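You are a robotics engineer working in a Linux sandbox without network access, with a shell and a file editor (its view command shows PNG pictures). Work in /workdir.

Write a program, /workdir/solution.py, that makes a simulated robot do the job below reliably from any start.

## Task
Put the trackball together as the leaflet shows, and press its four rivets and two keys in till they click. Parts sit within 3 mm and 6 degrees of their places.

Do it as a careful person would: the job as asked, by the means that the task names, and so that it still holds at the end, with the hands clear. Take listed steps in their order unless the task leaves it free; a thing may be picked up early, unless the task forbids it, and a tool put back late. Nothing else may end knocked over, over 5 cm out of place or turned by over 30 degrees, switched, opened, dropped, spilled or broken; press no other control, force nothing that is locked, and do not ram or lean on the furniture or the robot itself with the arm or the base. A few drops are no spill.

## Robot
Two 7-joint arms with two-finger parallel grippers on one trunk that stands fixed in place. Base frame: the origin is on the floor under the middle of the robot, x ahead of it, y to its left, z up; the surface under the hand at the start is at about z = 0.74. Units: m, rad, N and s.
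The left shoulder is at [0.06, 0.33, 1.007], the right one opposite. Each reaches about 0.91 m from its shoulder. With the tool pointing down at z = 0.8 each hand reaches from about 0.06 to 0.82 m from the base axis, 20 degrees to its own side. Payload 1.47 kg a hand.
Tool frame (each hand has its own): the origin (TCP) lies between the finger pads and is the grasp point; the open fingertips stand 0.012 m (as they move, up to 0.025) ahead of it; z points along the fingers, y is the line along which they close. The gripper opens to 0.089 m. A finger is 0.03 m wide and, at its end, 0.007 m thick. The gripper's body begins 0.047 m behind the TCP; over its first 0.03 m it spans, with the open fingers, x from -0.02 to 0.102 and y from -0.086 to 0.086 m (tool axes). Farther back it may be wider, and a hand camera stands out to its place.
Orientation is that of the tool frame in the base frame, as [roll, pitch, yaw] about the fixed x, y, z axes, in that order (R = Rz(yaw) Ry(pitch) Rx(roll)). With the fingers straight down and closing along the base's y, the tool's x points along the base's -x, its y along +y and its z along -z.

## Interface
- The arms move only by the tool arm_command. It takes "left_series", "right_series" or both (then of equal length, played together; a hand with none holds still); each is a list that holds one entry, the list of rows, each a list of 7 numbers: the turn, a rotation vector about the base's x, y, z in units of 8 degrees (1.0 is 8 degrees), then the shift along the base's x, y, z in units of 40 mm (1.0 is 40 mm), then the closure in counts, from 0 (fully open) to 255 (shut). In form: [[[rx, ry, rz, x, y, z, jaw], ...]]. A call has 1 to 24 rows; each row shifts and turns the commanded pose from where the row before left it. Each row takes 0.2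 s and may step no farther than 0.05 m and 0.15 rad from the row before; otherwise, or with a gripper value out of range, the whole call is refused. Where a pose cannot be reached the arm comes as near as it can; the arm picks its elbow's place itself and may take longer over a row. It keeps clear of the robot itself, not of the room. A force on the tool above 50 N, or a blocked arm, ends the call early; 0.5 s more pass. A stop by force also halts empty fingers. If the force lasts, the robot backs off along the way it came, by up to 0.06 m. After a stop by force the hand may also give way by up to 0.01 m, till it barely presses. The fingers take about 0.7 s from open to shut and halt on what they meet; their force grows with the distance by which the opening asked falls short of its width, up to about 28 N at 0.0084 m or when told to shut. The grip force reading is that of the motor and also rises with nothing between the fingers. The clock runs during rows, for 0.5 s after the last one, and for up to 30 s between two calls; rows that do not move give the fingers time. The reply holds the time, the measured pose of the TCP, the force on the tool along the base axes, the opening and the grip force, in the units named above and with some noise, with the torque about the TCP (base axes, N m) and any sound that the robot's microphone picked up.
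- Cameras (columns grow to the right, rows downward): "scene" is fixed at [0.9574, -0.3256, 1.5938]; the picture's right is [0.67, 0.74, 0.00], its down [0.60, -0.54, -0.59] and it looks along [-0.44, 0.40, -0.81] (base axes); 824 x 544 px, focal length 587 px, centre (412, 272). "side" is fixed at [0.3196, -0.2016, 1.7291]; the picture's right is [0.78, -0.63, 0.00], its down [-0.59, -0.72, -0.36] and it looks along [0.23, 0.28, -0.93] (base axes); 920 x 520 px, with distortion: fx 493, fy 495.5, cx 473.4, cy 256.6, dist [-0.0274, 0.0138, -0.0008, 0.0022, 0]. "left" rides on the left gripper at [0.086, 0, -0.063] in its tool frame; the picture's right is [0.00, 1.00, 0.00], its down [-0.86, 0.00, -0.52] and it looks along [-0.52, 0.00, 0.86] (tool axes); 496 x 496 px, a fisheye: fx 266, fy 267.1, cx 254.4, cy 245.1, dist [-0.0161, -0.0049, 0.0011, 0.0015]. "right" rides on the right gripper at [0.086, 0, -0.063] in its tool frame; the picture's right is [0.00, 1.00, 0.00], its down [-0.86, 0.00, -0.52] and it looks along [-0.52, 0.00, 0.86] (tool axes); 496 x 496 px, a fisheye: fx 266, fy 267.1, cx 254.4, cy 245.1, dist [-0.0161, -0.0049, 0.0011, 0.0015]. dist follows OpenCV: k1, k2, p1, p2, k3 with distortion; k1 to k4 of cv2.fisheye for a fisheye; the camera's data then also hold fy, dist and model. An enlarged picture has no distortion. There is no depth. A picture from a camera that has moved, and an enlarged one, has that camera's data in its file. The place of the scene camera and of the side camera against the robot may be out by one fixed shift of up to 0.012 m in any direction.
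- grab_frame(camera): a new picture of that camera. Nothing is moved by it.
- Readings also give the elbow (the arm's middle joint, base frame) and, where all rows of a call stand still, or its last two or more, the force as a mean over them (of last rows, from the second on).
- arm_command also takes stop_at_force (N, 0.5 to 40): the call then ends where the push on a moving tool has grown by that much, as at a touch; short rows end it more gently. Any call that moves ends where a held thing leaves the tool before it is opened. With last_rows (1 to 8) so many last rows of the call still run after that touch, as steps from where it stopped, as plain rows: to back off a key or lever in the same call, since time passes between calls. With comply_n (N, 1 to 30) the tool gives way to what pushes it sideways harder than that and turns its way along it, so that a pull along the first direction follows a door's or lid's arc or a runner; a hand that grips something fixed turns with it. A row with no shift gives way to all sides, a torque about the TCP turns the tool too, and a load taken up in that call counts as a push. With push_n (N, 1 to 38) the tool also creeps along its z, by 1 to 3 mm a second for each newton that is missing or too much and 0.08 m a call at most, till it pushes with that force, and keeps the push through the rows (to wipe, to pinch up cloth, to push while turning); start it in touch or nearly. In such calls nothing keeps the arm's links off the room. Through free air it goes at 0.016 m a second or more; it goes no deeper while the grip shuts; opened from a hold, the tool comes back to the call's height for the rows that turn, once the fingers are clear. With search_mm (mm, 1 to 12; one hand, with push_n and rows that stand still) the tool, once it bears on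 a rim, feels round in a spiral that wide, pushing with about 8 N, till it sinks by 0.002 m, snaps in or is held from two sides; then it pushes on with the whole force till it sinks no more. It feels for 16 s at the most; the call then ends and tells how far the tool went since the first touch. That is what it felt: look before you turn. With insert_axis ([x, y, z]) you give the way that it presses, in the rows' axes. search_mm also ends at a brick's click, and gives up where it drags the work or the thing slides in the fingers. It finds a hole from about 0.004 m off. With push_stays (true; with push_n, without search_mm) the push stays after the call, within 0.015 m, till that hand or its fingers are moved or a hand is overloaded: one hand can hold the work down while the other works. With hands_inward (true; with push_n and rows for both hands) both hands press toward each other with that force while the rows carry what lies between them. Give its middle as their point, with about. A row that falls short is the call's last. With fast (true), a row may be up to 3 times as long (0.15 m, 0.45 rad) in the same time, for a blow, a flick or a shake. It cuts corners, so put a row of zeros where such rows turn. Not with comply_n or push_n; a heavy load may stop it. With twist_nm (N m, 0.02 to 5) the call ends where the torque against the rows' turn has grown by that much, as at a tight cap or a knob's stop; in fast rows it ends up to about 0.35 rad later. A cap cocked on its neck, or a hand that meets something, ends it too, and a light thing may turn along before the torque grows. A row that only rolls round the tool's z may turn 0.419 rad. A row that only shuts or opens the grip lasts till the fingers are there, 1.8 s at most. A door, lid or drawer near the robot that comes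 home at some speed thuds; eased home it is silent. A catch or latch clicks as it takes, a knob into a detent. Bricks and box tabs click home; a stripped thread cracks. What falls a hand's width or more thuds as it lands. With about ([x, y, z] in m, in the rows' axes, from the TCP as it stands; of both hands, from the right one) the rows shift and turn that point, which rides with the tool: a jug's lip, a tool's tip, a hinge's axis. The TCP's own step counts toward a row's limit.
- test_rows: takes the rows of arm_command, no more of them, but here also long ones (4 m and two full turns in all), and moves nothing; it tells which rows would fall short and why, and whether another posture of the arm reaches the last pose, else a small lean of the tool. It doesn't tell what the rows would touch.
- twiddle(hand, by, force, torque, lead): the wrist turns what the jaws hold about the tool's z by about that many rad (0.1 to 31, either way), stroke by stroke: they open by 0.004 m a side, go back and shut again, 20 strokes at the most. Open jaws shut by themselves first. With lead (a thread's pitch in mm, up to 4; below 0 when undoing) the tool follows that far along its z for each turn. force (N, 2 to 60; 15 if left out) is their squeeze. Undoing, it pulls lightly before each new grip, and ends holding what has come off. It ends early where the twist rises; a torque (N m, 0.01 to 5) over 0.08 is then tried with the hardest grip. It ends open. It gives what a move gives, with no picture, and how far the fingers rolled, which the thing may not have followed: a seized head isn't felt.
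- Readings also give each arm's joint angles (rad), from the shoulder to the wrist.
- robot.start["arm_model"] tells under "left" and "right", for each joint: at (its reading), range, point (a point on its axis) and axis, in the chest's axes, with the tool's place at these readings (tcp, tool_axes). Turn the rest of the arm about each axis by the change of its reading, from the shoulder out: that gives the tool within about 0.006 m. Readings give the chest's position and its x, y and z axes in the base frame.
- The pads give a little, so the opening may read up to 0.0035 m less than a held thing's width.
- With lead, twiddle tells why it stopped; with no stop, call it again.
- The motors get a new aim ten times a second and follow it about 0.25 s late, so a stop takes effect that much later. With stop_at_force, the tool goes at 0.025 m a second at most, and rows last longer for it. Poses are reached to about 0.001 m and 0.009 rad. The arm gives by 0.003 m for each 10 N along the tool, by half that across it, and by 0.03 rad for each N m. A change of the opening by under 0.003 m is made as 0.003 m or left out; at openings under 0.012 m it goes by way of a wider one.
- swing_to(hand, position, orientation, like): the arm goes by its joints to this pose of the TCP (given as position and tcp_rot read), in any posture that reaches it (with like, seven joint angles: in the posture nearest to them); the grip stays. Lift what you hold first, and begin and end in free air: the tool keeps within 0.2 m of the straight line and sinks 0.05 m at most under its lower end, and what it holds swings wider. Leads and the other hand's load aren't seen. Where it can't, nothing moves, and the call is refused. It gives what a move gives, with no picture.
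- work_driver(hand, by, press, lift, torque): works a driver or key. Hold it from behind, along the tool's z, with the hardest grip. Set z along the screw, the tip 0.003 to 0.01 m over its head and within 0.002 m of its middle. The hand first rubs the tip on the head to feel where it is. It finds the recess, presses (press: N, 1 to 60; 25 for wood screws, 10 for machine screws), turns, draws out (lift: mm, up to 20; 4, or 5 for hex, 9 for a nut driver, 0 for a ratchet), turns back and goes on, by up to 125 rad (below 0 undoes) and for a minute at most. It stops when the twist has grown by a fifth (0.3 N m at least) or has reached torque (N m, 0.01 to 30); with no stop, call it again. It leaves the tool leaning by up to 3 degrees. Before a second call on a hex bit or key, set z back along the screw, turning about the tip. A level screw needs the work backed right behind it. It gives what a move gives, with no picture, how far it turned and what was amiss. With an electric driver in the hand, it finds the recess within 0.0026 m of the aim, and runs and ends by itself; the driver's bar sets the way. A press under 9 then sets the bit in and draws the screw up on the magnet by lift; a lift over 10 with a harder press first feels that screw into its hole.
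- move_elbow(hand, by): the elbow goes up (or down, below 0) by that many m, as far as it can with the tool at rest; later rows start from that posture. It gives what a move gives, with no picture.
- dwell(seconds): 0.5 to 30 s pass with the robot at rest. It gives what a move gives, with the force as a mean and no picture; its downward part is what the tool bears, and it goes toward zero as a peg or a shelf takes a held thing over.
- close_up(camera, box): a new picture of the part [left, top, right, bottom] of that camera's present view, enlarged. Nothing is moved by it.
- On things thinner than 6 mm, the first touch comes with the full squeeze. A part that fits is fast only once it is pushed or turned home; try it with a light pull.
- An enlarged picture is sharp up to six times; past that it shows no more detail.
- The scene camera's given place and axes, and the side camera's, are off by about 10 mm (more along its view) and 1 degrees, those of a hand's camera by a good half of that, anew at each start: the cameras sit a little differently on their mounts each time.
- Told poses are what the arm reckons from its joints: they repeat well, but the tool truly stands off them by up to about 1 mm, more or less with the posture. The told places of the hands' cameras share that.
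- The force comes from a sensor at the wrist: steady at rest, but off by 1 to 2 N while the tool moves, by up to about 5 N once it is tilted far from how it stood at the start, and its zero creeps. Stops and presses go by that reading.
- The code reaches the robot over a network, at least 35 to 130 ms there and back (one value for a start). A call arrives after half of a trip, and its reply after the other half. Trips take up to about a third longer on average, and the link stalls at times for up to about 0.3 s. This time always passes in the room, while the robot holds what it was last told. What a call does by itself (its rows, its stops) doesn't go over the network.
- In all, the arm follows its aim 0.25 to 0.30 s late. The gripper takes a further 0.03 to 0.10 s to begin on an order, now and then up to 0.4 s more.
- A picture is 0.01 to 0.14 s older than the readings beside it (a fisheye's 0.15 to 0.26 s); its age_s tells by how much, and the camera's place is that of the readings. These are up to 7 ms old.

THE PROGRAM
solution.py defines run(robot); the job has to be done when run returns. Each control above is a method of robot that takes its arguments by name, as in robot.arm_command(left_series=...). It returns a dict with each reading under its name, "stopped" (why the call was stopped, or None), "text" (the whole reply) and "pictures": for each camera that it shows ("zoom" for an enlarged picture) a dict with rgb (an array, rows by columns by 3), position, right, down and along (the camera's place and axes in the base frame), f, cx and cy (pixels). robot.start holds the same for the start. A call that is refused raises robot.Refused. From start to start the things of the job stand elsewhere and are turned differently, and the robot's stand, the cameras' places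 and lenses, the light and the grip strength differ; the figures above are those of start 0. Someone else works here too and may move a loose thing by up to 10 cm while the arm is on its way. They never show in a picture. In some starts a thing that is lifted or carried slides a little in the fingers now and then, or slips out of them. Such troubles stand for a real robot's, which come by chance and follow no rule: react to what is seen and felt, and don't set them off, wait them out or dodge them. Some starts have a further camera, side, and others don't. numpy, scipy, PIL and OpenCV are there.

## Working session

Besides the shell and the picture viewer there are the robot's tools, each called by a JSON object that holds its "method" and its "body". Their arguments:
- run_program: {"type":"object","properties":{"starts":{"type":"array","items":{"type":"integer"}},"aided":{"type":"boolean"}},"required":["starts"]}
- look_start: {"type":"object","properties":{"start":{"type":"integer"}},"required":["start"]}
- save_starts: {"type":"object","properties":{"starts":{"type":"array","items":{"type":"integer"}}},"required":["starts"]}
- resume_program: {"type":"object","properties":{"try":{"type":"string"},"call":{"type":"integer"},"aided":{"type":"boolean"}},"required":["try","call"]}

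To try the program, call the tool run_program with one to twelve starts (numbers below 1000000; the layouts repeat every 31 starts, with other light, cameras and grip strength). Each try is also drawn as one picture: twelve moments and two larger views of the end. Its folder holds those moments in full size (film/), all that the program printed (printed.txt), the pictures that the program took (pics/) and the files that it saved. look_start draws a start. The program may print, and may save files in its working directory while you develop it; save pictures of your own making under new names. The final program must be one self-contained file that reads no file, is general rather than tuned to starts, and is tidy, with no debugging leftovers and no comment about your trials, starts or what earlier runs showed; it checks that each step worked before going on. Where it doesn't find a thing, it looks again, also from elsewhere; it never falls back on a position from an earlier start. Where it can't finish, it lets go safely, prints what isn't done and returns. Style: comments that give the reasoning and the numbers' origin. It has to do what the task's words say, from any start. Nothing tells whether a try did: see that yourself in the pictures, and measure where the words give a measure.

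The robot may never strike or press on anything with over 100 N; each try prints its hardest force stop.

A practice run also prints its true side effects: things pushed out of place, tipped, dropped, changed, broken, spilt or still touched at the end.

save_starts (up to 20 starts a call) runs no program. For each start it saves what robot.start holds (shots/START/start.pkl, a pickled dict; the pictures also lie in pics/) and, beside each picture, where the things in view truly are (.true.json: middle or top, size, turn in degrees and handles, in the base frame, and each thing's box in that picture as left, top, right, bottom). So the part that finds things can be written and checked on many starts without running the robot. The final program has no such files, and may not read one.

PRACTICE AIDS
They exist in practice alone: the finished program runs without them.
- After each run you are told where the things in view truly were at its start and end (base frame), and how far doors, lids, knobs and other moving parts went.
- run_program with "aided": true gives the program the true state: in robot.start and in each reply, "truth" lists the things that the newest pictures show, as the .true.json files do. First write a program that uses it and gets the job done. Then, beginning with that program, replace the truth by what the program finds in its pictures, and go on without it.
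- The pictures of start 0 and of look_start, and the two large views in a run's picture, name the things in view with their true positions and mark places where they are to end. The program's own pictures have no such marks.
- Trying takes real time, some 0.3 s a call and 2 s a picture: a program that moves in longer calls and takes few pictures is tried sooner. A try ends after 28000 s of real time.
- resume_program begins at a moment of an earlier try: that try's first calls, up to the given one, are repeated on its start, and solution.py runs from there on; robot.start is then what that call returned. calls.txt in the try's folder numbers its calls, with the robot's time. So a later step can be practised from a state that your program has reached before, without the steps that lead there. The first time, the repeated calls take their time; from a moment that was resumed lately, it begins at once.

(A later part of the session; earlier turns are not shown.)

```bash
cd /workdir && ls && wc -l src/*.py
```

```text
__pycache__
bad.py
boot.pkl
build.py
cal0.py
cal14.npy
data.py
dev.py
dimfit.py
ed.py
fith.py
fith2.py
fitp.py
full.py
hfit.pkl
hfit2.pkl
kin0.py
lib.py
lib0.py
mk.py
mont.py
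pick.py
pics
r1.py
r2.py
r3.py
r4.py
r5.py
r6.py
rec.py
runs
shots
show.sh
sim.py
sim2.py
solution.py
src
src_026
src_029
src_034
start0
summ.py
summ.txt
t1.py
t10.py
t11.py
t12.py
t13.py
t14.py
t15.py
t16.py
t17.py
t18.py
t19.py
t2.py
t20.py
t21.py
t22.py
t23.py
t24.py
t25.py
t26.py
t27.py
t28.py
t29.py
t3.py
t30.py
t31.py
t32.py
t33.py
t34.py
t35.py
t36.py
t37.py
t38.py
t39.py
t4.py
t40.py
t41.py
t42.py
t43.py
t44.py
t45.py
t46.py
t47.py
t48.py
t49.py
t5.py
t50.py
t51.py
t52.py
t53.py
t54.py
t6.py
t7.py
t8.py
t9.py
truth.py
v
   121 src/a_geom.py
   145 src/b_solid.py
   123 src/c_kit.py
    65 src/d_arm.py
   205 src/e_sight.py
   167 src/f_hand.py
   235 src/g_find.py
   376 src/h_plan.py
   180 src/k_cell.py
   207 src/m_work.py
   241 src/n_job.py
    20 src/p_run.py
  2085 total
```

```bash
cd /workdir && cat src/a_geom.py src/c_kit.py src/h_plan.py
```

```text
import contextlib
import copy
import functools
import itertools

import cv2
import numpy as np
from scipy.ndimage import map_coordinates
from scipy.optimize import least_squares
from scipy.spatial.transform import Rotation

# ----------------------------------------------------------------------------------------------
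# Poses and solids. Lengths are millimetres and angles degrees, except at the robot's interface.
# ----------------------------------------------------------------------------------------------

X, Y, Z = np.eye(3)
inv, norm = np.linalg.inv, np.linalg.norm


def pose(p=(0, 0, 0), R=np.eye(3)):
    T = np.eye(4)
    T[:3, :3], T[:3, 3] = R, p
    return T


def shift(x=0.0, y=0.0, z=0.0):
    return pose((x, y, z))


def turn(axis, degrees):
    return pose(R=cv2.Rodrigues(np.radians(degrees) * np.asarray(axis, float))[0])


def level(T):
    """The pose's place and turn on the plane z = 0."""
    return shift(*T[:2, 3]) @ turn(Z, np.degrees(np.arctan2(T[1, 0], T[0, 0])))


def apply(T, points):
    """Points (..., 3) carried by one pose, or by a stack of poses (the stack's axis comes first)."""
    return points @ np.swapaxes(T[..., :3, :3], -1, -2) + (T[:3, 3] if T.ndim == 2 else T[..., None, :3, 3])


def nudge(T, step):
    """T shifted by step[:3] and turned about its own origin by step[3:] (rad), in the outer axes."""
    return pose(T[:3, 3] + step[:3], cv2.Rodrigues(np.array(step[3:], float))[0] @ T[:3, :3])


def gap_between(A, B):
    """The step that nudge() needs to bring A to B."""
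    return np.r_[B[:3, 3] - A[:3, 3], Rotation.from_matrix(B[:3, :3] @ A[:3, :3].T).as_rotvec()]


def unit(v):
    return v / np.maximum(norm(v, axis=-1, keepdims=True), 1e-9)


def angle(a, b):
    return np.degrees(np.arccos(np.clip((unit(a) * unit(b)).sum(-1), -1, 1)))


def spread(count):
    """Directions spread evenly over the sphere."""
    z = 1 - (2 * np.arange(count) + 1) / count
    around = np.arange(count) * np.pi * (3 - np.sqrt(5))
    return np.c_[np.sqrt(1 - z * z) * np.cos(around), np.sqrt(1 - z * z) * np.sin(around), z]


class Prism:
    """A box whose upright edges are rounded by r; with r at half its width it is a cylinder.
    `edges` names the edges worth looking for: t(op), b(ottom), s(ides). A hole is cut out of the
    prism before it; it is open at its top, and only that rim is looked for."""

    def __init__(self, T, half, r, colour, edges, hole=False):
        self.T, self.half, self.r = T, np.array(half, float), r
        self.colour, self.edges, self.hole = colour, edges, hole
        self.round = r >= max(half[:2]) - 1e-6

    def moved(self, T):
        return Prism(T @ self.T, self.half, self.r, self.colour, self.edges, self.hole)

    def rim(self, step):
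        """Points round the cross-section, and the outward normals there."""
        points, normals = [], []
        core = self.half[:2] - self.r
        for k in range(4):
            n, t = turn(Z, 90 * k)[:2, :2].T
            length = abs(t @ core)
            count = max(int(round(2 * length / step)), 2) if length > 0.5 else 0
            for s in (np.arange(count) + 0.5) / max(count, 1) * 2 - 1:
                points.append(n * (abs(n @ core) + self.r) + t * length * s)
                normals.append(n)
            count = max(int(round(1.57 * self.r / step)), 3) if self.r > 0 else 0
            for a in (np.arange(count) + 0.5) / max(count, 1) * np.pi / 2:
                normals.append(n * np.cos(a) + t * np.sin(a))
                points.append((n + t) * core + self.r * normals[-1])
        return np.pad(points, ((0, 0), (0, 1))), np.pad(normals, ((0, 0), (0, 1)))

    def corners(self):
        """Points whose convex hull is the cross-section."""
        around = np.arange(0.5, 4 if self.r == 0 else 24) * np.pi / (2 if self.r == 0 else 12)
        out = np.c_[np.cos(around), np.sin(around), 0 * around]
        return np.sign(out) * (self.half - self.r) + self.r * out

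    def distance(self, points):
        local = (points - self.T[:3, 3]) @ self.T[:3, :3]
        q = np.abs(local) - self.half
        a, b = q[..., 0] + self.r, q[..., 1] + self.r
        flat = np.hypot(np.maximum(a, 0), np.maximum(b, 0)) + np.minimum(np.maximum(a, b), 0) - self.r
        up = -local[..., 2] - self.half[2] if self.hole else q[..., 2]
        return np.hypot(np.maximum(flat, 0), np.maximum(up, 0)) + np.minimum(np.maximum(flat, up), 0)


def box(x, y, z, colour=None, edges="tbs", r=0.0, hole=False, at=np.eye(4)):
    """A prism over the ranges x, y, z; a single number stands for the range from minus to plus it."""
    low, high = np.array([(-v, v) if np.isscalar(v) else sorted(v) for v in (x, y, z)], float).T
    return Prism(at @ pose((low + high) / 2), (high - low) / 2, r, colour, "t" if hole and edges else edges, hole)


def rod(r, z, colour=None, edges="tbs", hole=False, at=np.eye(4)):
    return box(r, r, z, colour, edges, r, hole, at)


# ----------------------------------------------------------------------------------------------
# The kit and the gripper. All sizes come from fitting these shapes to enlarged pictures from several
# sides. The kit's frame has its origin on the board under the middle of the housing, z up, with
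# the switch sockets toward -x.
# ----------------------------------------------------------------------------------------------

COLOURS = [None, "black", "white", "steel", "orange", "green", "yellow", "blue", "grey", "red", "gloss"]
BOARD_RGB = np.array([181.0, 160.0, 128.0])       # the board's colour when white is white
TABLE_Z = -10.0                                   # the board is 10 mm thick
WALL_Y = -625.0                                   # the table's right end stands against the room's wall
ALONG_X = turn(Y, 90)                             # lays a rod along x
POSTS = [shift(61 * a, 63 * b) for a in (-1, 1) for b in (-1, 1)]
SWITCH_SOCKETS = [shift(-51, 30 * b) for b in (-1, 1)]
SENSOR_SOCKETS = [shift(55, -27) @ turn(Z, 90), shift(-15, 43) @ turn(Z, 180)]     # +y faces the wheel
ENCODER_CRADLES = [shift(37, -4) @ turn(Z, -90), shift(8, 25) @ turn(Z, 180)]      # +x faces the sensor
IDLER_CRADLE = shift(-12.5, -24.5) @ turn(Z, -45)
BALL_XY, BALL_R = shift(8, -4), 28.5
FLOOR_Z, RIM_Z, COVER_HEIGHT = 7.6, 24.0, 33.0
COVER_Z = RIM_Z + COVER_HEIGHT


def cradle(at, base, colour):
    """Two seats for a roller's bearings, each a pedestal between two cheeks and an end wall."""
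    prisms = []
    for a in (-1, 1):
        prisms += [box((17.5 * a, 20 * a), 10.7, (base, base + 12.5), colour, at=at),
                   box((11 * a, 17.5 * a), 8.5, (base, base + 8.4), colour, "t", at=at)]
        prisms += [box((11 * a, 17.5 * a), (8.5 * b, 10.7 * b), (base, base + 15.3), colour, at=at) for b in (-1, 1)]
    return prisms


def housing_shell():
    prisms = []
    for a in (-1, 1):
        prisms += [box((70 * a, 73 * a), 63, (0, RIM_Z), "white", "t"),
                   box(61, (72 * a, 75 * a), (0, RIM_Z), "white", "t")]
    for at in POSTS:
        prisms += [rod(7.5, (FLOOR_Z, 54.25), "white", "ts", at=at), rod(3.3, (40, 54.25), hole=True, at=at)]
    return prisms


def housing_inside():
    prisms = [box(70, 72, (0, FLOOR_Z), "grey", "")]
    for at in SWITCH_SOCKETS:
        prisms += [box(8.5, 12.5, (FLOOR_Z, 26), "white", at=at), box(6.5, 10.5, (20, 26), hole=True, at=at)]
    for at in SENSOR_SOCKETS:
        prisms += [box(13.5, 7.5, (FLOOR_Z, 13), "white", at=at), box(11.5, 5.5, (FLOOR_Z, 13), hole=True, at=at)]
    for at in ENCODER_CRADLES + [IDLER_CRADLE]:
        prisms += cradle(at, FLOOR_Z, "white")
    return prisms


def roller():
    """A steel barrel with a bearing at each end; the bearings have red seals."""
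    prisms = [rod(6, 12, "steel", "s", at=ALONG_X)]
    for a in (-1, 1):
        prisms += [rod(8, (12 * a, 17 * a), "steel", at=ALONG_X),
                   rod(6.4, (16.8 * a, 17.1 * a), "red", "t" if a > 0 else "b", at=ALONG_X)]
    return prisms


HOUSING = Solid(housing_shell() + housing_inside(), 2.5)
IDLER = Solid(roller(), 1.5)
ENCODER = Solid(roller() + [rod(1.5, (17, 22), "steel", "s", at=ALONG_X), rod(13, (22, 24), "black", at=ALONG_X)], 1.5)
SENSOR = Solid([box(11, 5, (-16, -9), "black"), box(11, 0.8, (-9, 16), "green"),
                box(7.2, (-4.8, -0.8), (4.5, 14.5), "white")]
               + [box((2.4 * a, 4.9 * a), (0.8, 9), (-2, 6), "black") for a in (-1, 1)], 1.5, 0.2)
SWITCH = Solid([box(10, 6, (-10, 6), "orange"), rod(2.6, (6, 10), "white")], 1.5, 0.2)
KEY = Solid([box(14.5, 10.5, (-10, 3), "white"), box(18, 14, (3, 5), "white"),
             box(14, 10, (6.8, 10), "white", r=1.5)], 2.0, 0.35)
# The top of a rivet's head is bevelled, and so glossy that it may look grey.
RIVET = Solid([rod(7, (3.8, 10.7), "black"), rod(6.2, (10.7, 11.4), "gloss", "t"), rod(2.95, (-8.5, 3.8), "black", "s"),
               rod(1.5, (-11.5, -8.5), "black", "b")], 1.0)
COVER = Solid([box(73, 75, (0, COVER_HEIGHT), "blue", r=12), rod(27.5, (0, COVER_HEIGHT), hole=True, at=BALL_XY),
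               box(70, 72, (3 - COVER_HEIGHT, 0), edges="", r=9, hole=True, at=turn(X, 180))]
              + [box(11.1, 15.1, (0, COVER_HEIGHT), hole=True, at=at) for at in SWITCH_SOCKETS]
              + [rod(3.2, (0, COVER_HEIGHT), hole=True, at=at) for at in POSTS], 3.0)

BALL = Sphere(BALL_R, "yellow")

# The leaflet's steps, in its order: each part's pose when it is in its place. A sensor's foot all but
# touches the wheel, so it goes a quarter of a millimetre toward the far side of its socket.
STEPS = ([("encoder", at @ shift(z=24)) for at in ENCODER_CRADLES] + [("idler", IDLER_CRADLE @ shift(z=24))]
         + [("sensor", at @ shift(0, -0.25, FLOOR_Z + 16)) for at in SENSOR_SOCKETS]
         + [("switch", at @ turn(Z, 90) @ shift(z=30)) for at in SWITCH_SOCKETS]
         + [("ball", BALL_XY @ shift(z=42.7)), ("cover", shift(z=RIM_Z))]
         + [("rivet", at @ shift(z=COVER_Z - 3.5)) for at in POSTS]
         + [("key", at @ turn(Z, 90) @ shift(z=COVER_Z - 3)) for at in SWITCH_SOCKETS])

# The housing is fixed on a board, which also bears spare cradles, a ring and a rack for rivets.
BOARD = Solid([box((-175, 125), 320, (TABLE_Z, 0), edges="")], 40)
FIXTURES = Solid([prism for y in (126, 198, 270) for prism in cradle(shift(65, y) @ turn(Z, 90), 0, "grey")]
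                 + [rod(18, (0, 5), "grey", at=shift(-55, 135)), rod(14, (0, 5), hole=True, at=shift(-55, 135)),
                    box((-91, -69), (-287, -123), (0, 10), "grey")]
                 + [rod(3.3, (0, 10), hole=True, at=shift(-80, -139 - 44 * k)) for k in range(4)], 2.0)
# Beside the board stand a tray and the leaflet, an A3 sheet that leans back by 30 degrees.
TRAY = Solid([box(90, 90, (0, 44), "grey", "ts", r=13)], 5)
LEAFLET = Solid([box((0, 3), 210, (0, 297), "white", "bs", at=turn(Y, 30))], 8)

PAD_HALF, PAD_LENGTH, PAD_CORNER = 15.5, 38.0, 4.0


def tip_of(gap):
    """How far the fingertips stand ahead of the TCP: they swing on 55 mm links, from 12 mm when
    open to 25 mm at an opening of 17.9 mm."""
    return np.sqrt(55.0 ** 2 - (gap / 2 - 8.93) ** 2) - 30.04


@functools.cache
def gripper(gap):
    """What of the gripper stands in its camera's way. The last 9 mm of a finger are the pad alone, 7 mm
    thick; behind that it is 13 mm, and a link runs from its root to a knuckle on the body."""
    tip, prisms = tip_of(gap), [box((-22, 30), 52, (-60, -47), edges="")]
    for b in (-1, 1):
        upright = shift(0, b * (gap / 2 + 3.5), tip - PAD_LENGTH / 2) @ turn(X, -90)
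        root, knuckle = np.array([0, b * (gap / 2 + 12), tip - 40]), np.array([0, b * (44 + 0.3 * gap), -55])
        link = pose(root) @ turn(X, -b * angle(knuckle - root, Z))
        prisms += [box(PAD_HALF, PAD_LENGTH / 2, 3.5, r=PAD_CORNER, edges="", at=upright),
                   box(10, (b * (gap / 2 + 7), b * (gap / 2 + 13)), (tip - PAD_LENGTH, tip - 9), edges=""),
                   box(12, 9, (0, norm(knuckle - root)), edges="", at=link)]
    return Solid(prisms, 10.0)


# ----------------------------------------------------------------------------------------------
# Planning: ways to grip each part, and which of them fit where it lies and where it is to go.
# ----------------------------------------------------------------------------------------------

# One finger's collision points, from the middle of its pad's tip edge: first the pad's corners.
FINGER = np.array([(x, y, z) for x in (-15, 15) for y in (0, 7) for z in (0, -PAD_LENGTH)]
                  + [(x, 13, z) for x in (-11, 11) for z in (-9, -PAD_LENGTH)]
                  + [(x, y, 0) for x in np.linspace(-15, 15, 16) for y in (0, 3.5, 7)]
                  + [(x, y, z) for x in (-15, 15) for y in (0, 7) for z in np.arange(-2, -PAD_LENGTH, -2.5)]
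                  + [(x, 7, -4.5) for x in np.linspace(-12, 12, 7)]
                  + [(x, 13, -9) for x in np.linspace(-11, 11, 9)]
                  + [(x, 13, z) for x in (-11, 0, 11) for z in np.arange(-13, -PAD_LENGTH, -4)]
                  + [(x, 0, z) for x in (-8, 0, 8) for z in (-6, -13, -21, -29)], np.float32)
CORNERS = 12
# Balls (x, y, z, r) round the gripper's body, the box on its one side, the camera and the wrist.
BODY = np.array([(4, y, z, 29) for y in (-30, 0, 30) for z in (-70, -100)]
                + [(0, y, -140, 43) for y in (-16, 16)] + [(0, 0, z, 52) for z in (-185, -235)]
                + [(-40, 0, z, 23) for z in (-85, -105)] + [(92, 0, -74, 30), (60, 0, -105, 26)], np.float32)
ARM_R, BERTH = 60.0, 20.0                         # a swinging arm keeps this berth from everything
PLAY = 4.5                                        # by how much the open jaws are wider than the part
BACK_OFF = 60.0                                   # from here the camera sees the part past the fingertips
APPROACH = (0, 12, 30, BACK_OFF)                  # the way in is checked at these steps, each under a finger's length
HOVER = 38.0                                      # over its seat, every part clears all that is in the housing
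LEAST_CLEARANCE = 0.25                            # a last resort: the hand is placed to about 0.5 mm
CRUISE_Z = 150.0                                  # a swing may sink by 50, and a part hangs 35 under the tips


def finger_points(gaps, count=None):
    """Both fingers' points in the tool's frame, for each of the openings."""
    points = FINGER[:count] + np.stack([0 * gaps, gaps / 2, tip_of(gaps)], -1)[:, None].astype(np.float32)
    return np.concatenate([points, points * np.float32([1, -1, 1])], 1)


def body_balls(gaps):
    """The BODY and the links, which run from each finger's root to a knuckle 60 to 86 mm out."""
    root = np.stack([0 * gaps, gaps / 2 + 6, tip_of(gaps) - 44, 0 * gaps + 16], -1)[:, None]
    knuckle = np.stack([0 * gaps, 44 + 0.3 * gaps, 0 * gaps - 55, 0 * gaps + 20], -1)[:, None]
    links = root + np.array([0, 0.33, 0.67, 1])[:, None] * (knuckle - root)
    return np.concatenate([np.tile(BODY, (len(gaps), 1, 1)), links, links * (1, -1, 1, 1)], 1)


def distance_to(things, points, within):
< truncated lines 289-371 >
...urn np.array([(a, 0, b) for a in np.linspace(*x, int(x[1] - x[0]) + 1) for b in np.linspace(*z, int(z[1] - z[0]) + 1)])


def pinch(solid, frame, width, contact, cost=0.0, pitches=range(0, 360, 15)):
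    """Grips that close along the frame's y on the `contact` points, with the tool pitched about y
    and the pads set deeper or aside. A hold is better the farther inside the pads' edges the contact
    lies, and the wider it is spread against turning."""
    entries = []
    for pitch in pitches:
        x, _, z = apply(turn(Y, -pitch), contact).T
        for depth in [d for d in (3.5, 5, 7, 10, 14, 19) if d < np.ptp(z) + 8]:
            for aside in x[z < z.min() + depth].mean() + np.arange(-12, 13, 2):
                inside = np.minimum(z.min() + depth - z, 15 - np.abs(x - aside))
                if inside.max() >= 2.9:
                    breadth = np.sqrt(x[inside > 0.5].var() + z[inside > 0.5].var())
                    entries.append((frame @ turn(Y, pitch) @ shift(aside, 0, z.min() + depth - tip_of(width)), width,
                                    cost + 8 / min(inside.max(), 9) + 4 / (min(breadth, 6) + 1)))
    # The fingers must meet the part on the contact alone, and pass it on their way in.
    tools, fits = np.array([entry[0] for entry in entries]), True
    for gap, back, least in [(width + 0.6, 0, 0.1)] + [(width + PLAY, back, 1.0) for back in (0, 7, 15)]:
        fits &= solid.distance(apply(tools @ shift(z=-back), finger_points(np.array([gap]))[0])).min(1) > least
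    return [entry for entry, good in zip(entries, fits) if good]


def both_ways(entries):
    """Each grip also with the camera on the other side."""
    return entries + [(T @ turn(Z, 180), width, cost) for T, width, cost in entries]


def cover_grips():
    """The cover is too wide for the jaws. They take the bridge between the key holes, each pad with one
    corner in a hole, or else reach through the ball's hole and pinch from there to an outer wall."""
    entries = []
    for pitch, depth in itertools.product(range(-50, 51, 10), (4.5, 6, 8)):
        slope = np.radians(max(abs(pitch), 1))
        # Where the top of the cover cuts the pad, measured level from the pad's lowest corner.
        short, long = depth * np.tan(slope), min(depth / np.tan(slope), 30 / np.cos(slope) - depth * np.tan(slope))
        half, side = (short + long) / 2, 1 if pitch >= 0 else -1
        dipped = shift(side * (long - short) / 2, 0, COVER_HEIGHT - depth) @ turn(Y, 180 + pitch) @ shift(15 * side)
        cost = 2 + 8 / depth
        if half < 9.6:
            entries.append((shift(-51) @ dipped @ shift(z=-tip_of(29.8)), 29.8, cost))
        for yaw, wall in ((0, 79), (90, 81), (180, 71), (270, 65)):
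            rim = np.sqrt(27.5 ** 2 - half ** 2)
            entries.append((BALL_XY @ turn(Z, yaw) @ shift(y=(wall + rim) / 2) @ dipped @ shift(z=-tip_of(wall - rim)),
                            wall - rim, cost))
    return both_ways(entries)


@functools.cache
def grips_of(name):
    solid, across_x = KINDS[name].solid, turn(Z, 90)
    if name in ("encoder", "idler"):
        # A roller is best held by its ends: it cannot roll away, and the jaws centre it lengthwise.
        end = 24.0 if name == "encoder" else 17.1
        disc = patch((-7, 7), (-7, 7))
        entries = both_ways(pinch(solid, shift((end - 17.1) / 2) @ across_x, end + 17.1, disc[norm(disc, axis=1) < 7.5], pitches=[180]))
        entries += pinch(solid, np.eye(4), 16, np.vstack([patch((-17, -12), (0, 0)), patch((12, 17), (0, 0))]), 4, range(120, 241, 15))
        if name == "encoder":
            # In a tight place there may be room only round its wheel: across that, or on the faces of its rim.
            entries += pinch(solid, np.eye(4), 26, patch((22, 24), (0, 0)), 6, range(105, 256, 15))
            entries += both_ways(pinch(solid, shift(23) @ across_x, 2, patch((-4, 4), (9, 13)), 7, [180]))
    elif name == "sensor":
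        entries = both_ways(pinch(solid, across_x, 22, np.vstack([patch((0, 0), (-9, 16)), patch((-5, 5), (-16, -9))]))
                            + pinch(solid, shift(y=-2), 5.6, patch((-7, 7), (4.5, 14.5)), 1)
                            + pinch(solid, np.eye(4), 10, patch((-11, 11), (-16, -9)), 1))
    elif name == "switch":
        entries = (pinch(solid, np.eye(4), 12, patch((-10, 10), (-10, 6))) + pinch(solid, across_x, 20, patch((-6, 6), (-10, 6)))
                   + both_ways(pinch(solid, shift(z=-2) @ turn(X, 90), 16, patch((4, 10), (-6, 6)), 3)))
    elif name == "key":
        entries = pinch(solid, np.eye(4), 28, patch((-18, 18), (3, 5))) + pinch(solid, across_x, 36, patch((-14, 14), (3, 5)))
    elif name == "rivet":
        # It is put in by its head; by its stem or its ends it can be got out of a tight place.
        # Where its head hides its stem from the camera, a swivel in the fingers cannot be seen.
        head = pinch(solid, np.eye(4), 14, patch((0, 0), (3.5, 11)), pitches=range(0, 360, 10))
        entries = ([(T, width, cost + 5 * (angle(apply(T, CAMERA), Z) < 30)) for T, width, cost in head]
                   + pinch(solid, np.eye(4), 5.9, patch((0, 0), (-8, 3)), 3, range(-90, 91, 15))
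                   + both_ways(pinch(solid, turn(X, 90), 23, patch((0, 0), (0, 0)), 3, [270])))
    elif name == "ball":
        entries = pinch(solid, np.eye(4), 2 * BALL_R, patch((0, 0), (0, 0)), pitches=[180])
    else:
        entries = cover_grips()
    return Grips(entries)


def raised(T, height=CRUISE_Z):
    """The tool's pose moved straight up or down till its fingertips are at the height."""
    return shift(z=height - apply(T, 25 * Z)[2]) @ T


class Site:
    """A part's possible poses at one place, and the cost [hand, grip, pose] of holding it so: for little
    room, a poor view, a leaning tool and a stretched arm; infinite where it cannot be done."""

    def __init__(self, hands, room, grips, poses, taking, extra=0.0):
        self.hands, self.room, self.poses, self.taking, self.postures = hands, room, poses, taking, {}
        self.tools = poses[None].astype(np.float32) @ grips.T[:, None].astype(np.float32)
        lean = angle(self.tools[..., :3, 2], -Z)
        spare = np.array([hand.spare_reach(self.tools) for hand in hands])
        wanted = (lean < 68) & (spare.max(0) > 8)
        if not taking:
            # The open jaws leave straight up, so they have to stand level.
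            wanted &= np.abs(self.tools[..., 2, 1]) < 0.2
        tools, width = self.tools[wanted], np.broadcast_to(grips.width[:, None], wanted.shape)[wanted]
        least = room.clearance(tools, width)
        for back in APPROACH if taking else (0,):
            free = least > LEAST_CLEARANCE
            least[free] = np.minimum(least[free], room.clearance(tools[free] @ shift(z=-back), width[free] + PLAY))
        # A seat is placed better than a loose part and what stands round it, by some half a millimetre.
        cramped = np.where(least > LEAST_CLEARANCE, 3 / np.maximum(least - 0.5 * taking, 0.1), np.inf)
        # The camera should look down by 30 degrees or more, and see a loose part past all else.
        place, over = poses[:, :3, 3].mean(0), tools @ shift(z=-BACK_OFF) if taking else shift(z=HOVER) @ tools
        sight = unit(apply(over, CAMERA[None])[:, 0] - place)
        hidden = taking & (room.at(place + np.arange(12, 80, 3)[:, None, None] * sight).min(0) < 0.5)
        cost = np.full(wanted.shape, np.inf)
        cost[wanted] = cramped + 10 * np.maximum(0.5 - sight[:, 2], 0) + 15 * hidden
        self.cost = np.where(spare > 8, extra + cost + (lean / 40) ** 2 + 25 / np.maximum(spare, 1), np.inf)
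        self.onward = 0.0                         # for each pose, what it costs to go on from there

    def offers(self, grips):
        """The costs of the holds that keep within the grips' limit."""
        return np.where(self.cost + grips.cost[:, None] < grips.limit, self.cost + self.onward, np.inf)

    def only(self, k):
        """The site with its k-th pose alone."""
        site = copy.copy(self)
        site.poses, site.tools, site.cost, site.postures = self.poses[k:k + 1], self.tools[:, k:k + 1], self.cost[..., k:k + 1], {}
        return site

    def confirm(self, h, g, k):
        """Whether the arm has a posture for this; if not, all holds with the same turn are struck out."""
        hand, tool = self.hands[h], self.tools[g, k].astype(float)
        if (h, g, k) not in self.postures:
            self.postures[h, g, k] = descent(hand, tool, BACK_OFF * self.taking, self.room.things)
        if self.postures[h, g, k] is None:
            self.cost[h][np.abs(self.tools - self.tools[g, k])[..., :3, :3].max((2, 3)) < 0.05] = np.inf
        return self.postures[h, g, k] is not None


def descent(hand, tool, back, things):
    """The arm's posture at cruising height from which it can come straight down, and then by `back`
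    along the tool, to this pose, with its joints well off their stops and the arm in the free."""
    path = inv(hand.base) @ np.array([tool, tool @ shift(z=-back), raised(tool @ shift(z=-back))])
    for posture in hand.postures(tool)[:2]:
        q, reached = hand.arm.solve(path, np.tile(posture, (3, 1)), 25)
        arm, body = arm_room(hand, q, things, 60.0)
        off_stops = np.minimum(q - hand.arm.limits[:, 0], hand.arm.limits[:, 1] - q).min()
        if reached.all() and off_stops > 0.12 and np.ptp(q, axis=0).max() < 0.9 and min(*arm, body[2]) > BERTH:
            return q[2]
    return None


class Hold:
    """One choice out of a Site."""

    def __init__(self, site, grips, h, g, k):
        self.hand, self.pose, self.posture = site.hands[h], site.poses[k], site.postures[h, g, k]
        self.grip, self.width, self.room = grips.T[g], grips.width[g], site.room
        self.tool, self.cost = site.tools[g, k].astype(float), site.cost[h, g, k] + grips.cost[g] / 2


def choose(grips, *sites):
    """The cheapest hand and grip that serve at all the sites, as one Hold for each; or None."""
    while True:
        offers = [site.offers(grips) for site in sites]
        total = grips.cost + sum(offer.min(2) for offer in offers)
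        h, g = np.unravel_index(total.argmin(), total.shape)
        if np.isinf(total[h, g]):
            return None
        picks = [offer[h, g].argmin() for offer in offers]
        if all(site.confirm(h, g, k) for site, k in zip(sites, picks)):
            return [Hold(site, grips, h, g, k) for site, k in zip(sites, picks)]


def lying_site(hands, room, grips, part, slant, failed):
    """With a slant of 1 or -1 the jaws come down askew by up to 12 degrees, which gains 50 mm of reach,
    and the part turns into line as they shut. Holds within some 20 mm and 20 degrees of the `failed`
    ones cost more."""
    askew = copy.copy(grips)
    askew.T = np.array([T @ shift(z=tip_of(width) - 3) @ turn(X, slant * min(12, 230 / width)) @ shift(z=3 - tip_of(width))
                        for T, width in zip(grips.T, grips.width)])
    touching = part.solid.distance(apply(askew.T, finger_points(grips.width + PLAY))).min(1) < 0.6 * abs(slant)
    site = Site(hands, room, askew, part.T @ part.kind.twins, True, np.where(touching, np.inf, 0)[:, None])
    for hold in failed:
        site.cost += 8 * np.exp(-(((site.tools - hold.tool) * (2, 2, 2, 0.05)) ** 2).sum((2, 3)))
    return site


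def opening_for(part, hold):
    """The opening for the way in. A fingertip that comes in 2 mm aside would nudge the part away, so the
    room is shared out between the part and what stands round it."""
    tools, crowding, least = np.array([hold.tool @ shift(z=-back) for back in APPROACH]), {}, np.inf
    for opening in hold.width + PLAY + np.arange(0, 6, 1.5):
        gaps = np.full(len(tools), opening)
        own = part.solid.distance(apply(inv(part.T) @ tools, finger_points(gaps))).min()
        least = min(least, hold.room.clearance(tools, gaps).min())
        crowding[opening] = 1 / max(own, 0.01) + 1 / max(least, 0.01)
    return min(crowding, key=crowding.get)


def seat_site(hands, room, grips, kind, seat):
    poses = np.vstack([shift(z=drop) @ seat @ kind.twins for drop in kind.drops])
    return Site(hands, room, grips, poses, False, 0.3 * np.repeat(kind.drops, len(kind.twins)))


# What points up when a part is laid down to be taken for its seat: its top, unless told here. An encoder
# leans by 7 degrees on its wheel. A rivet rests on its head's rim and its tip, which lifts the head by 17.
READY = {"rivet": (1, 0, 0.31), "encoder": (0.12, 0, 1)}
# Other stable ways to lie, for a part that cannot be turned so far in one go. A key leans on its flange.
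BETWEEN = {"rivet": [X], "key": [(1, 0, 0.27), (0, 1, 0.27)], "switch": [X, Y], "sensor": [Y]}


def free_spots(part, others):
    """A few places on the board with room round them, at its near edge and on the part's side if may be."""
    spots = np.array([(x, y, 0) for x in range(-145, 100, 15) for y in range(-285, 290, 15)], float)
    room = distance_to([thing for thing in others if thing.solid is not BOARD], spots + 90 * Z, 200)
    for thing in others:
        if thing.solid is not BOARD:
            room = np.minimum(room, thing.solid.distance(apply(inv(thing.T), spots + 5 * Z)))
    merit = np.minimum(room - part.kind.size, 50) - 0.06 * norm(spots - (-130, 0.6 * part.middle[1], 0), axis=1)
    merit[BOARD.distance(spots + np.sign(spots) * 0.6 * part.kind.size) > 0] = -np.inf
    for _ in range(4):
        spot = spots[merit.argmax()]
        merit[norm(spots - spot, axis=1) < 70] = -np.inf
        yield spot


def plan_rest(hands, grips, part, others, source, goal):
    """Holds for laying the part down so that it can then be taken for the goal, or failing that, so that it
    can then be laid down that way. Without a goal, for laying it anywhere else."""
    kind = part.kind
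    for spot in free_spots(part, others):
        if goal is None and norm((spot - part.middle)[:2]) < 60:
            continue
        room, target = Room(others, spot), goal
        for ups in ([READY.get(kind.name, Z)], [part.T[2, :3]] + BETWEEN.get(kind.name, [])):
            poses = np.array([pose(spot) @ turn(Z, yaw) @ kind.lying(up) for up in ups for yaw in range(0, 360, 15)])
            poses = poses[distance_to(others, apply(shift(z=6) @ poses, part.solid.face[::5, :3]), 10).min(1) > 4]
            if not len(poses):
                break
            rest = Site(hands, room, grips, poses, True)
            first, second = ((grips.cost[:, None] + site.offers(grips).min(2)[..., None] + rest.offers(grips)).min((0, 1))
                             for site in (source, target or source))
            for k in [k for k in np.argsort(first + second)[:8] if np.isfinite(first + second)[k]]:
                holds = choose(grips, source, rest.only(k))
                if holds and (target is None or choose(grips, rest.only(k), target)):
                    return holds
            if target:
                rest.onward, target = second, rest
    return None
```

```bash
cd /workdir && sed -n 38,130p src/h_plan.py
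```

```text
    root = np.stack([0 * gaps, gaps / 2 + 6, tip_of(gaps) - 44, 0 * gaps + 16], -1)[:, None]
    knuckle = np.stack([0 * gaps, 44 + 0.3 * gaps, 0 * gaps - 55, 0 * gaps + 20], -1)[:, None]
    links = root + np.array([0, 0.33, 0.67, 1])[:, None] * (knuckle - root)
    return np.concatenate([np.tile(BODY, (len(gaps), 1, 1)), links, links * (1, -1, 1, 1)], 1)


def distance_to(things, points, within):
    """The points' distances from the table, the wall and the things; exact where it is less than `within`."""
    result = np.minimum(points[..., 2] - TABLE_Z, points[..., 1] - WALL_Y)
    for thing in things:
        local = apply(inv(thing.T), points)
        near = ((local > thing.solid.hull.min(0) - within) & (local < thing.solid.hull.max(0) + within)).all(-1)
        result[near] = np.minimum(result[near], thing.solid.distance(local[near]))
    return result


def arm_balls(hand, postures, gap):
    """For each of the postures, balls (x, y, z, r) in the base frame: six each along the arm's column, upper
    arm, elbow (whose motor stands out sideways) and forearm, then those round the hand and what it holds."""
    tools, joints, axes = hand.arm.forward(postures)
    shoulder, elbow, wrist, bulge = joints[:, [1]], joints[:, [3]], joints[:, [5]], ARM_R * axes[:, [3]]
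    links = ((shoulder - 270 * Z, shoulder), (shoulder, elbow), (elbow - bulge, elbow + bulge), (elbow, wrist))
    balls = np.vstack([body_balls(np.array([gap]))[0], [(0, 0, 10, 25 + gap / 2)]])
    if hand.load:
        balls = np.vstack([balls, np.pad(apply(inv(hand.grip), hand.load.solid.hull), ((0, 0), (0, 1)))])
    places = np.hstack([a + np.linspace(0, 1, 6)[:, None] * (b - a) for a, b in links] + [apply(tools, balls[:, :3])])
    return np.dstack([places, np.tile(np.r_[np.full(24, ARM_R), balls[:, 3]], (len(postures), 1))])


def arm_room(hand, postures, things, gap):
    """For each of the postures, the room (mm) round the arm from its elbow on and beside the other,
    parked arm; and the room round the hand with what it holds."""
    balls = arm_balls(hand, postures, gap)[:, 12:]
    places, radii = balls[..., :3], balls[..., 3]
    room = distance_to(things, apply(hand.base, places), 100) - radii
    beside = (norm(places[:, :, None] - hand.neighbour[:, :3], axis=3) - hand.neighbour[:, 3]).min(2) - radii
    return np.minimum(room[:, :12].min(1), beside.min(1)), room[:, 12:].min(1)


class Room:
    """The free space round a place, on a 1 mm grid. Whatever lies under a thing counts as filled, so
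    a hand that has room can always go straight up."""
    AMPLE, HALF, TOP = 5, 100, 100

    def __init__(self, things, centre):
        self.things, self.low = things, np.r_[np.round(centre[:2]) - self.HALF, TABLE_Z - 2]
        shape = np.array([2 * self.HALF, 2 * self.HALF, self.TOP])
        field = np.tile(np.minimum(np.arange(self.TOP) - 2, self.AMPLE).astype(np.float32), (*shape[:2], 1))
        for thing in things:
            for (body, holes), hull in zip(thing.solid.bodies, thing.solid.hulls):
                corners = apply(thing.T, hull) - self.low
                first = np.maximum(corners.min(0) - self.AMPLE, 0).astype(int)
                last = np.minimum(corners.max(0) + self.AMPLE + 2, shape).astype(int)
                for x in range(first[0], last[0] if (last > first).all() else 0, 16):
                    block = np.s_[x:min(x + 16, last[0]), first[1]:last[1], first[2]:last[2]]
                    local = apply(inv(thing.T), np.moveaxis(np.mgrid[block], 0, -1) + self.low)
                    distance = np.max([body.distance(local)] + [-hole.distance(local) for hole in holes], 0)
                    field[block] = np.minimum(field[block], distance)
        self.field = np.minimum.accumulate(field[..., ::-1], 2)[..., ::-1]

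    def at(self, points):
        return map_coordinates(self.field, np.moveaxis(points - self.low, -1, 0), order=1, mode="nearest")

    def clearance(self, tools, gaps):
        """The least room (mm, AMPLE at most) round the hand at each of the tool poses. The quick
        tests come first, and weed out most poses."""
        result = np.full(len(tools), float(self.AMPLE))
        for test in ("corners", "body", "fingers"):
            left = np.nonzero(result > 0)[0]
            for some in np.split(left, range(500, len(left), 500)):
                if test == "body":
                    balls = body_balls(gaps[some])
                    room = distance_to(self.things, apply(tools[some], balls[..., :3]), 60) - balls[..., 3]
                else:
                    room = self.at(apply(tools[some], finger_points(gaps[some], CORNERS if test == "corners" else None)))
                result[some] = np.minimum(result[some], room.min(1))
        return result


class Grips:
    """Poses of the tool in a part's frame, the part's width between the pads, and how poor each hold is."""

    def __init__(self, entries):
        self.T, self.width, self.cost = (np.array(column) for column in zip(*entries))
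        self.limit = np.inf                       # the most that a grip and its hold at a site may cost


def patch(x, z):
    """Points 1 mm apart over the ranges x and z of the plane midway between the pads."""
    return np.array([(a, 0, b) for a in np.linspace(*x, int(x[1] - x[0]) + 1) for b in np.linspace(*z, int(z[1] - z[0]) + 1)])


def pinch(solid, frame, width, contact, cost=0.0, pitches=range(0, 360, 15)):
```

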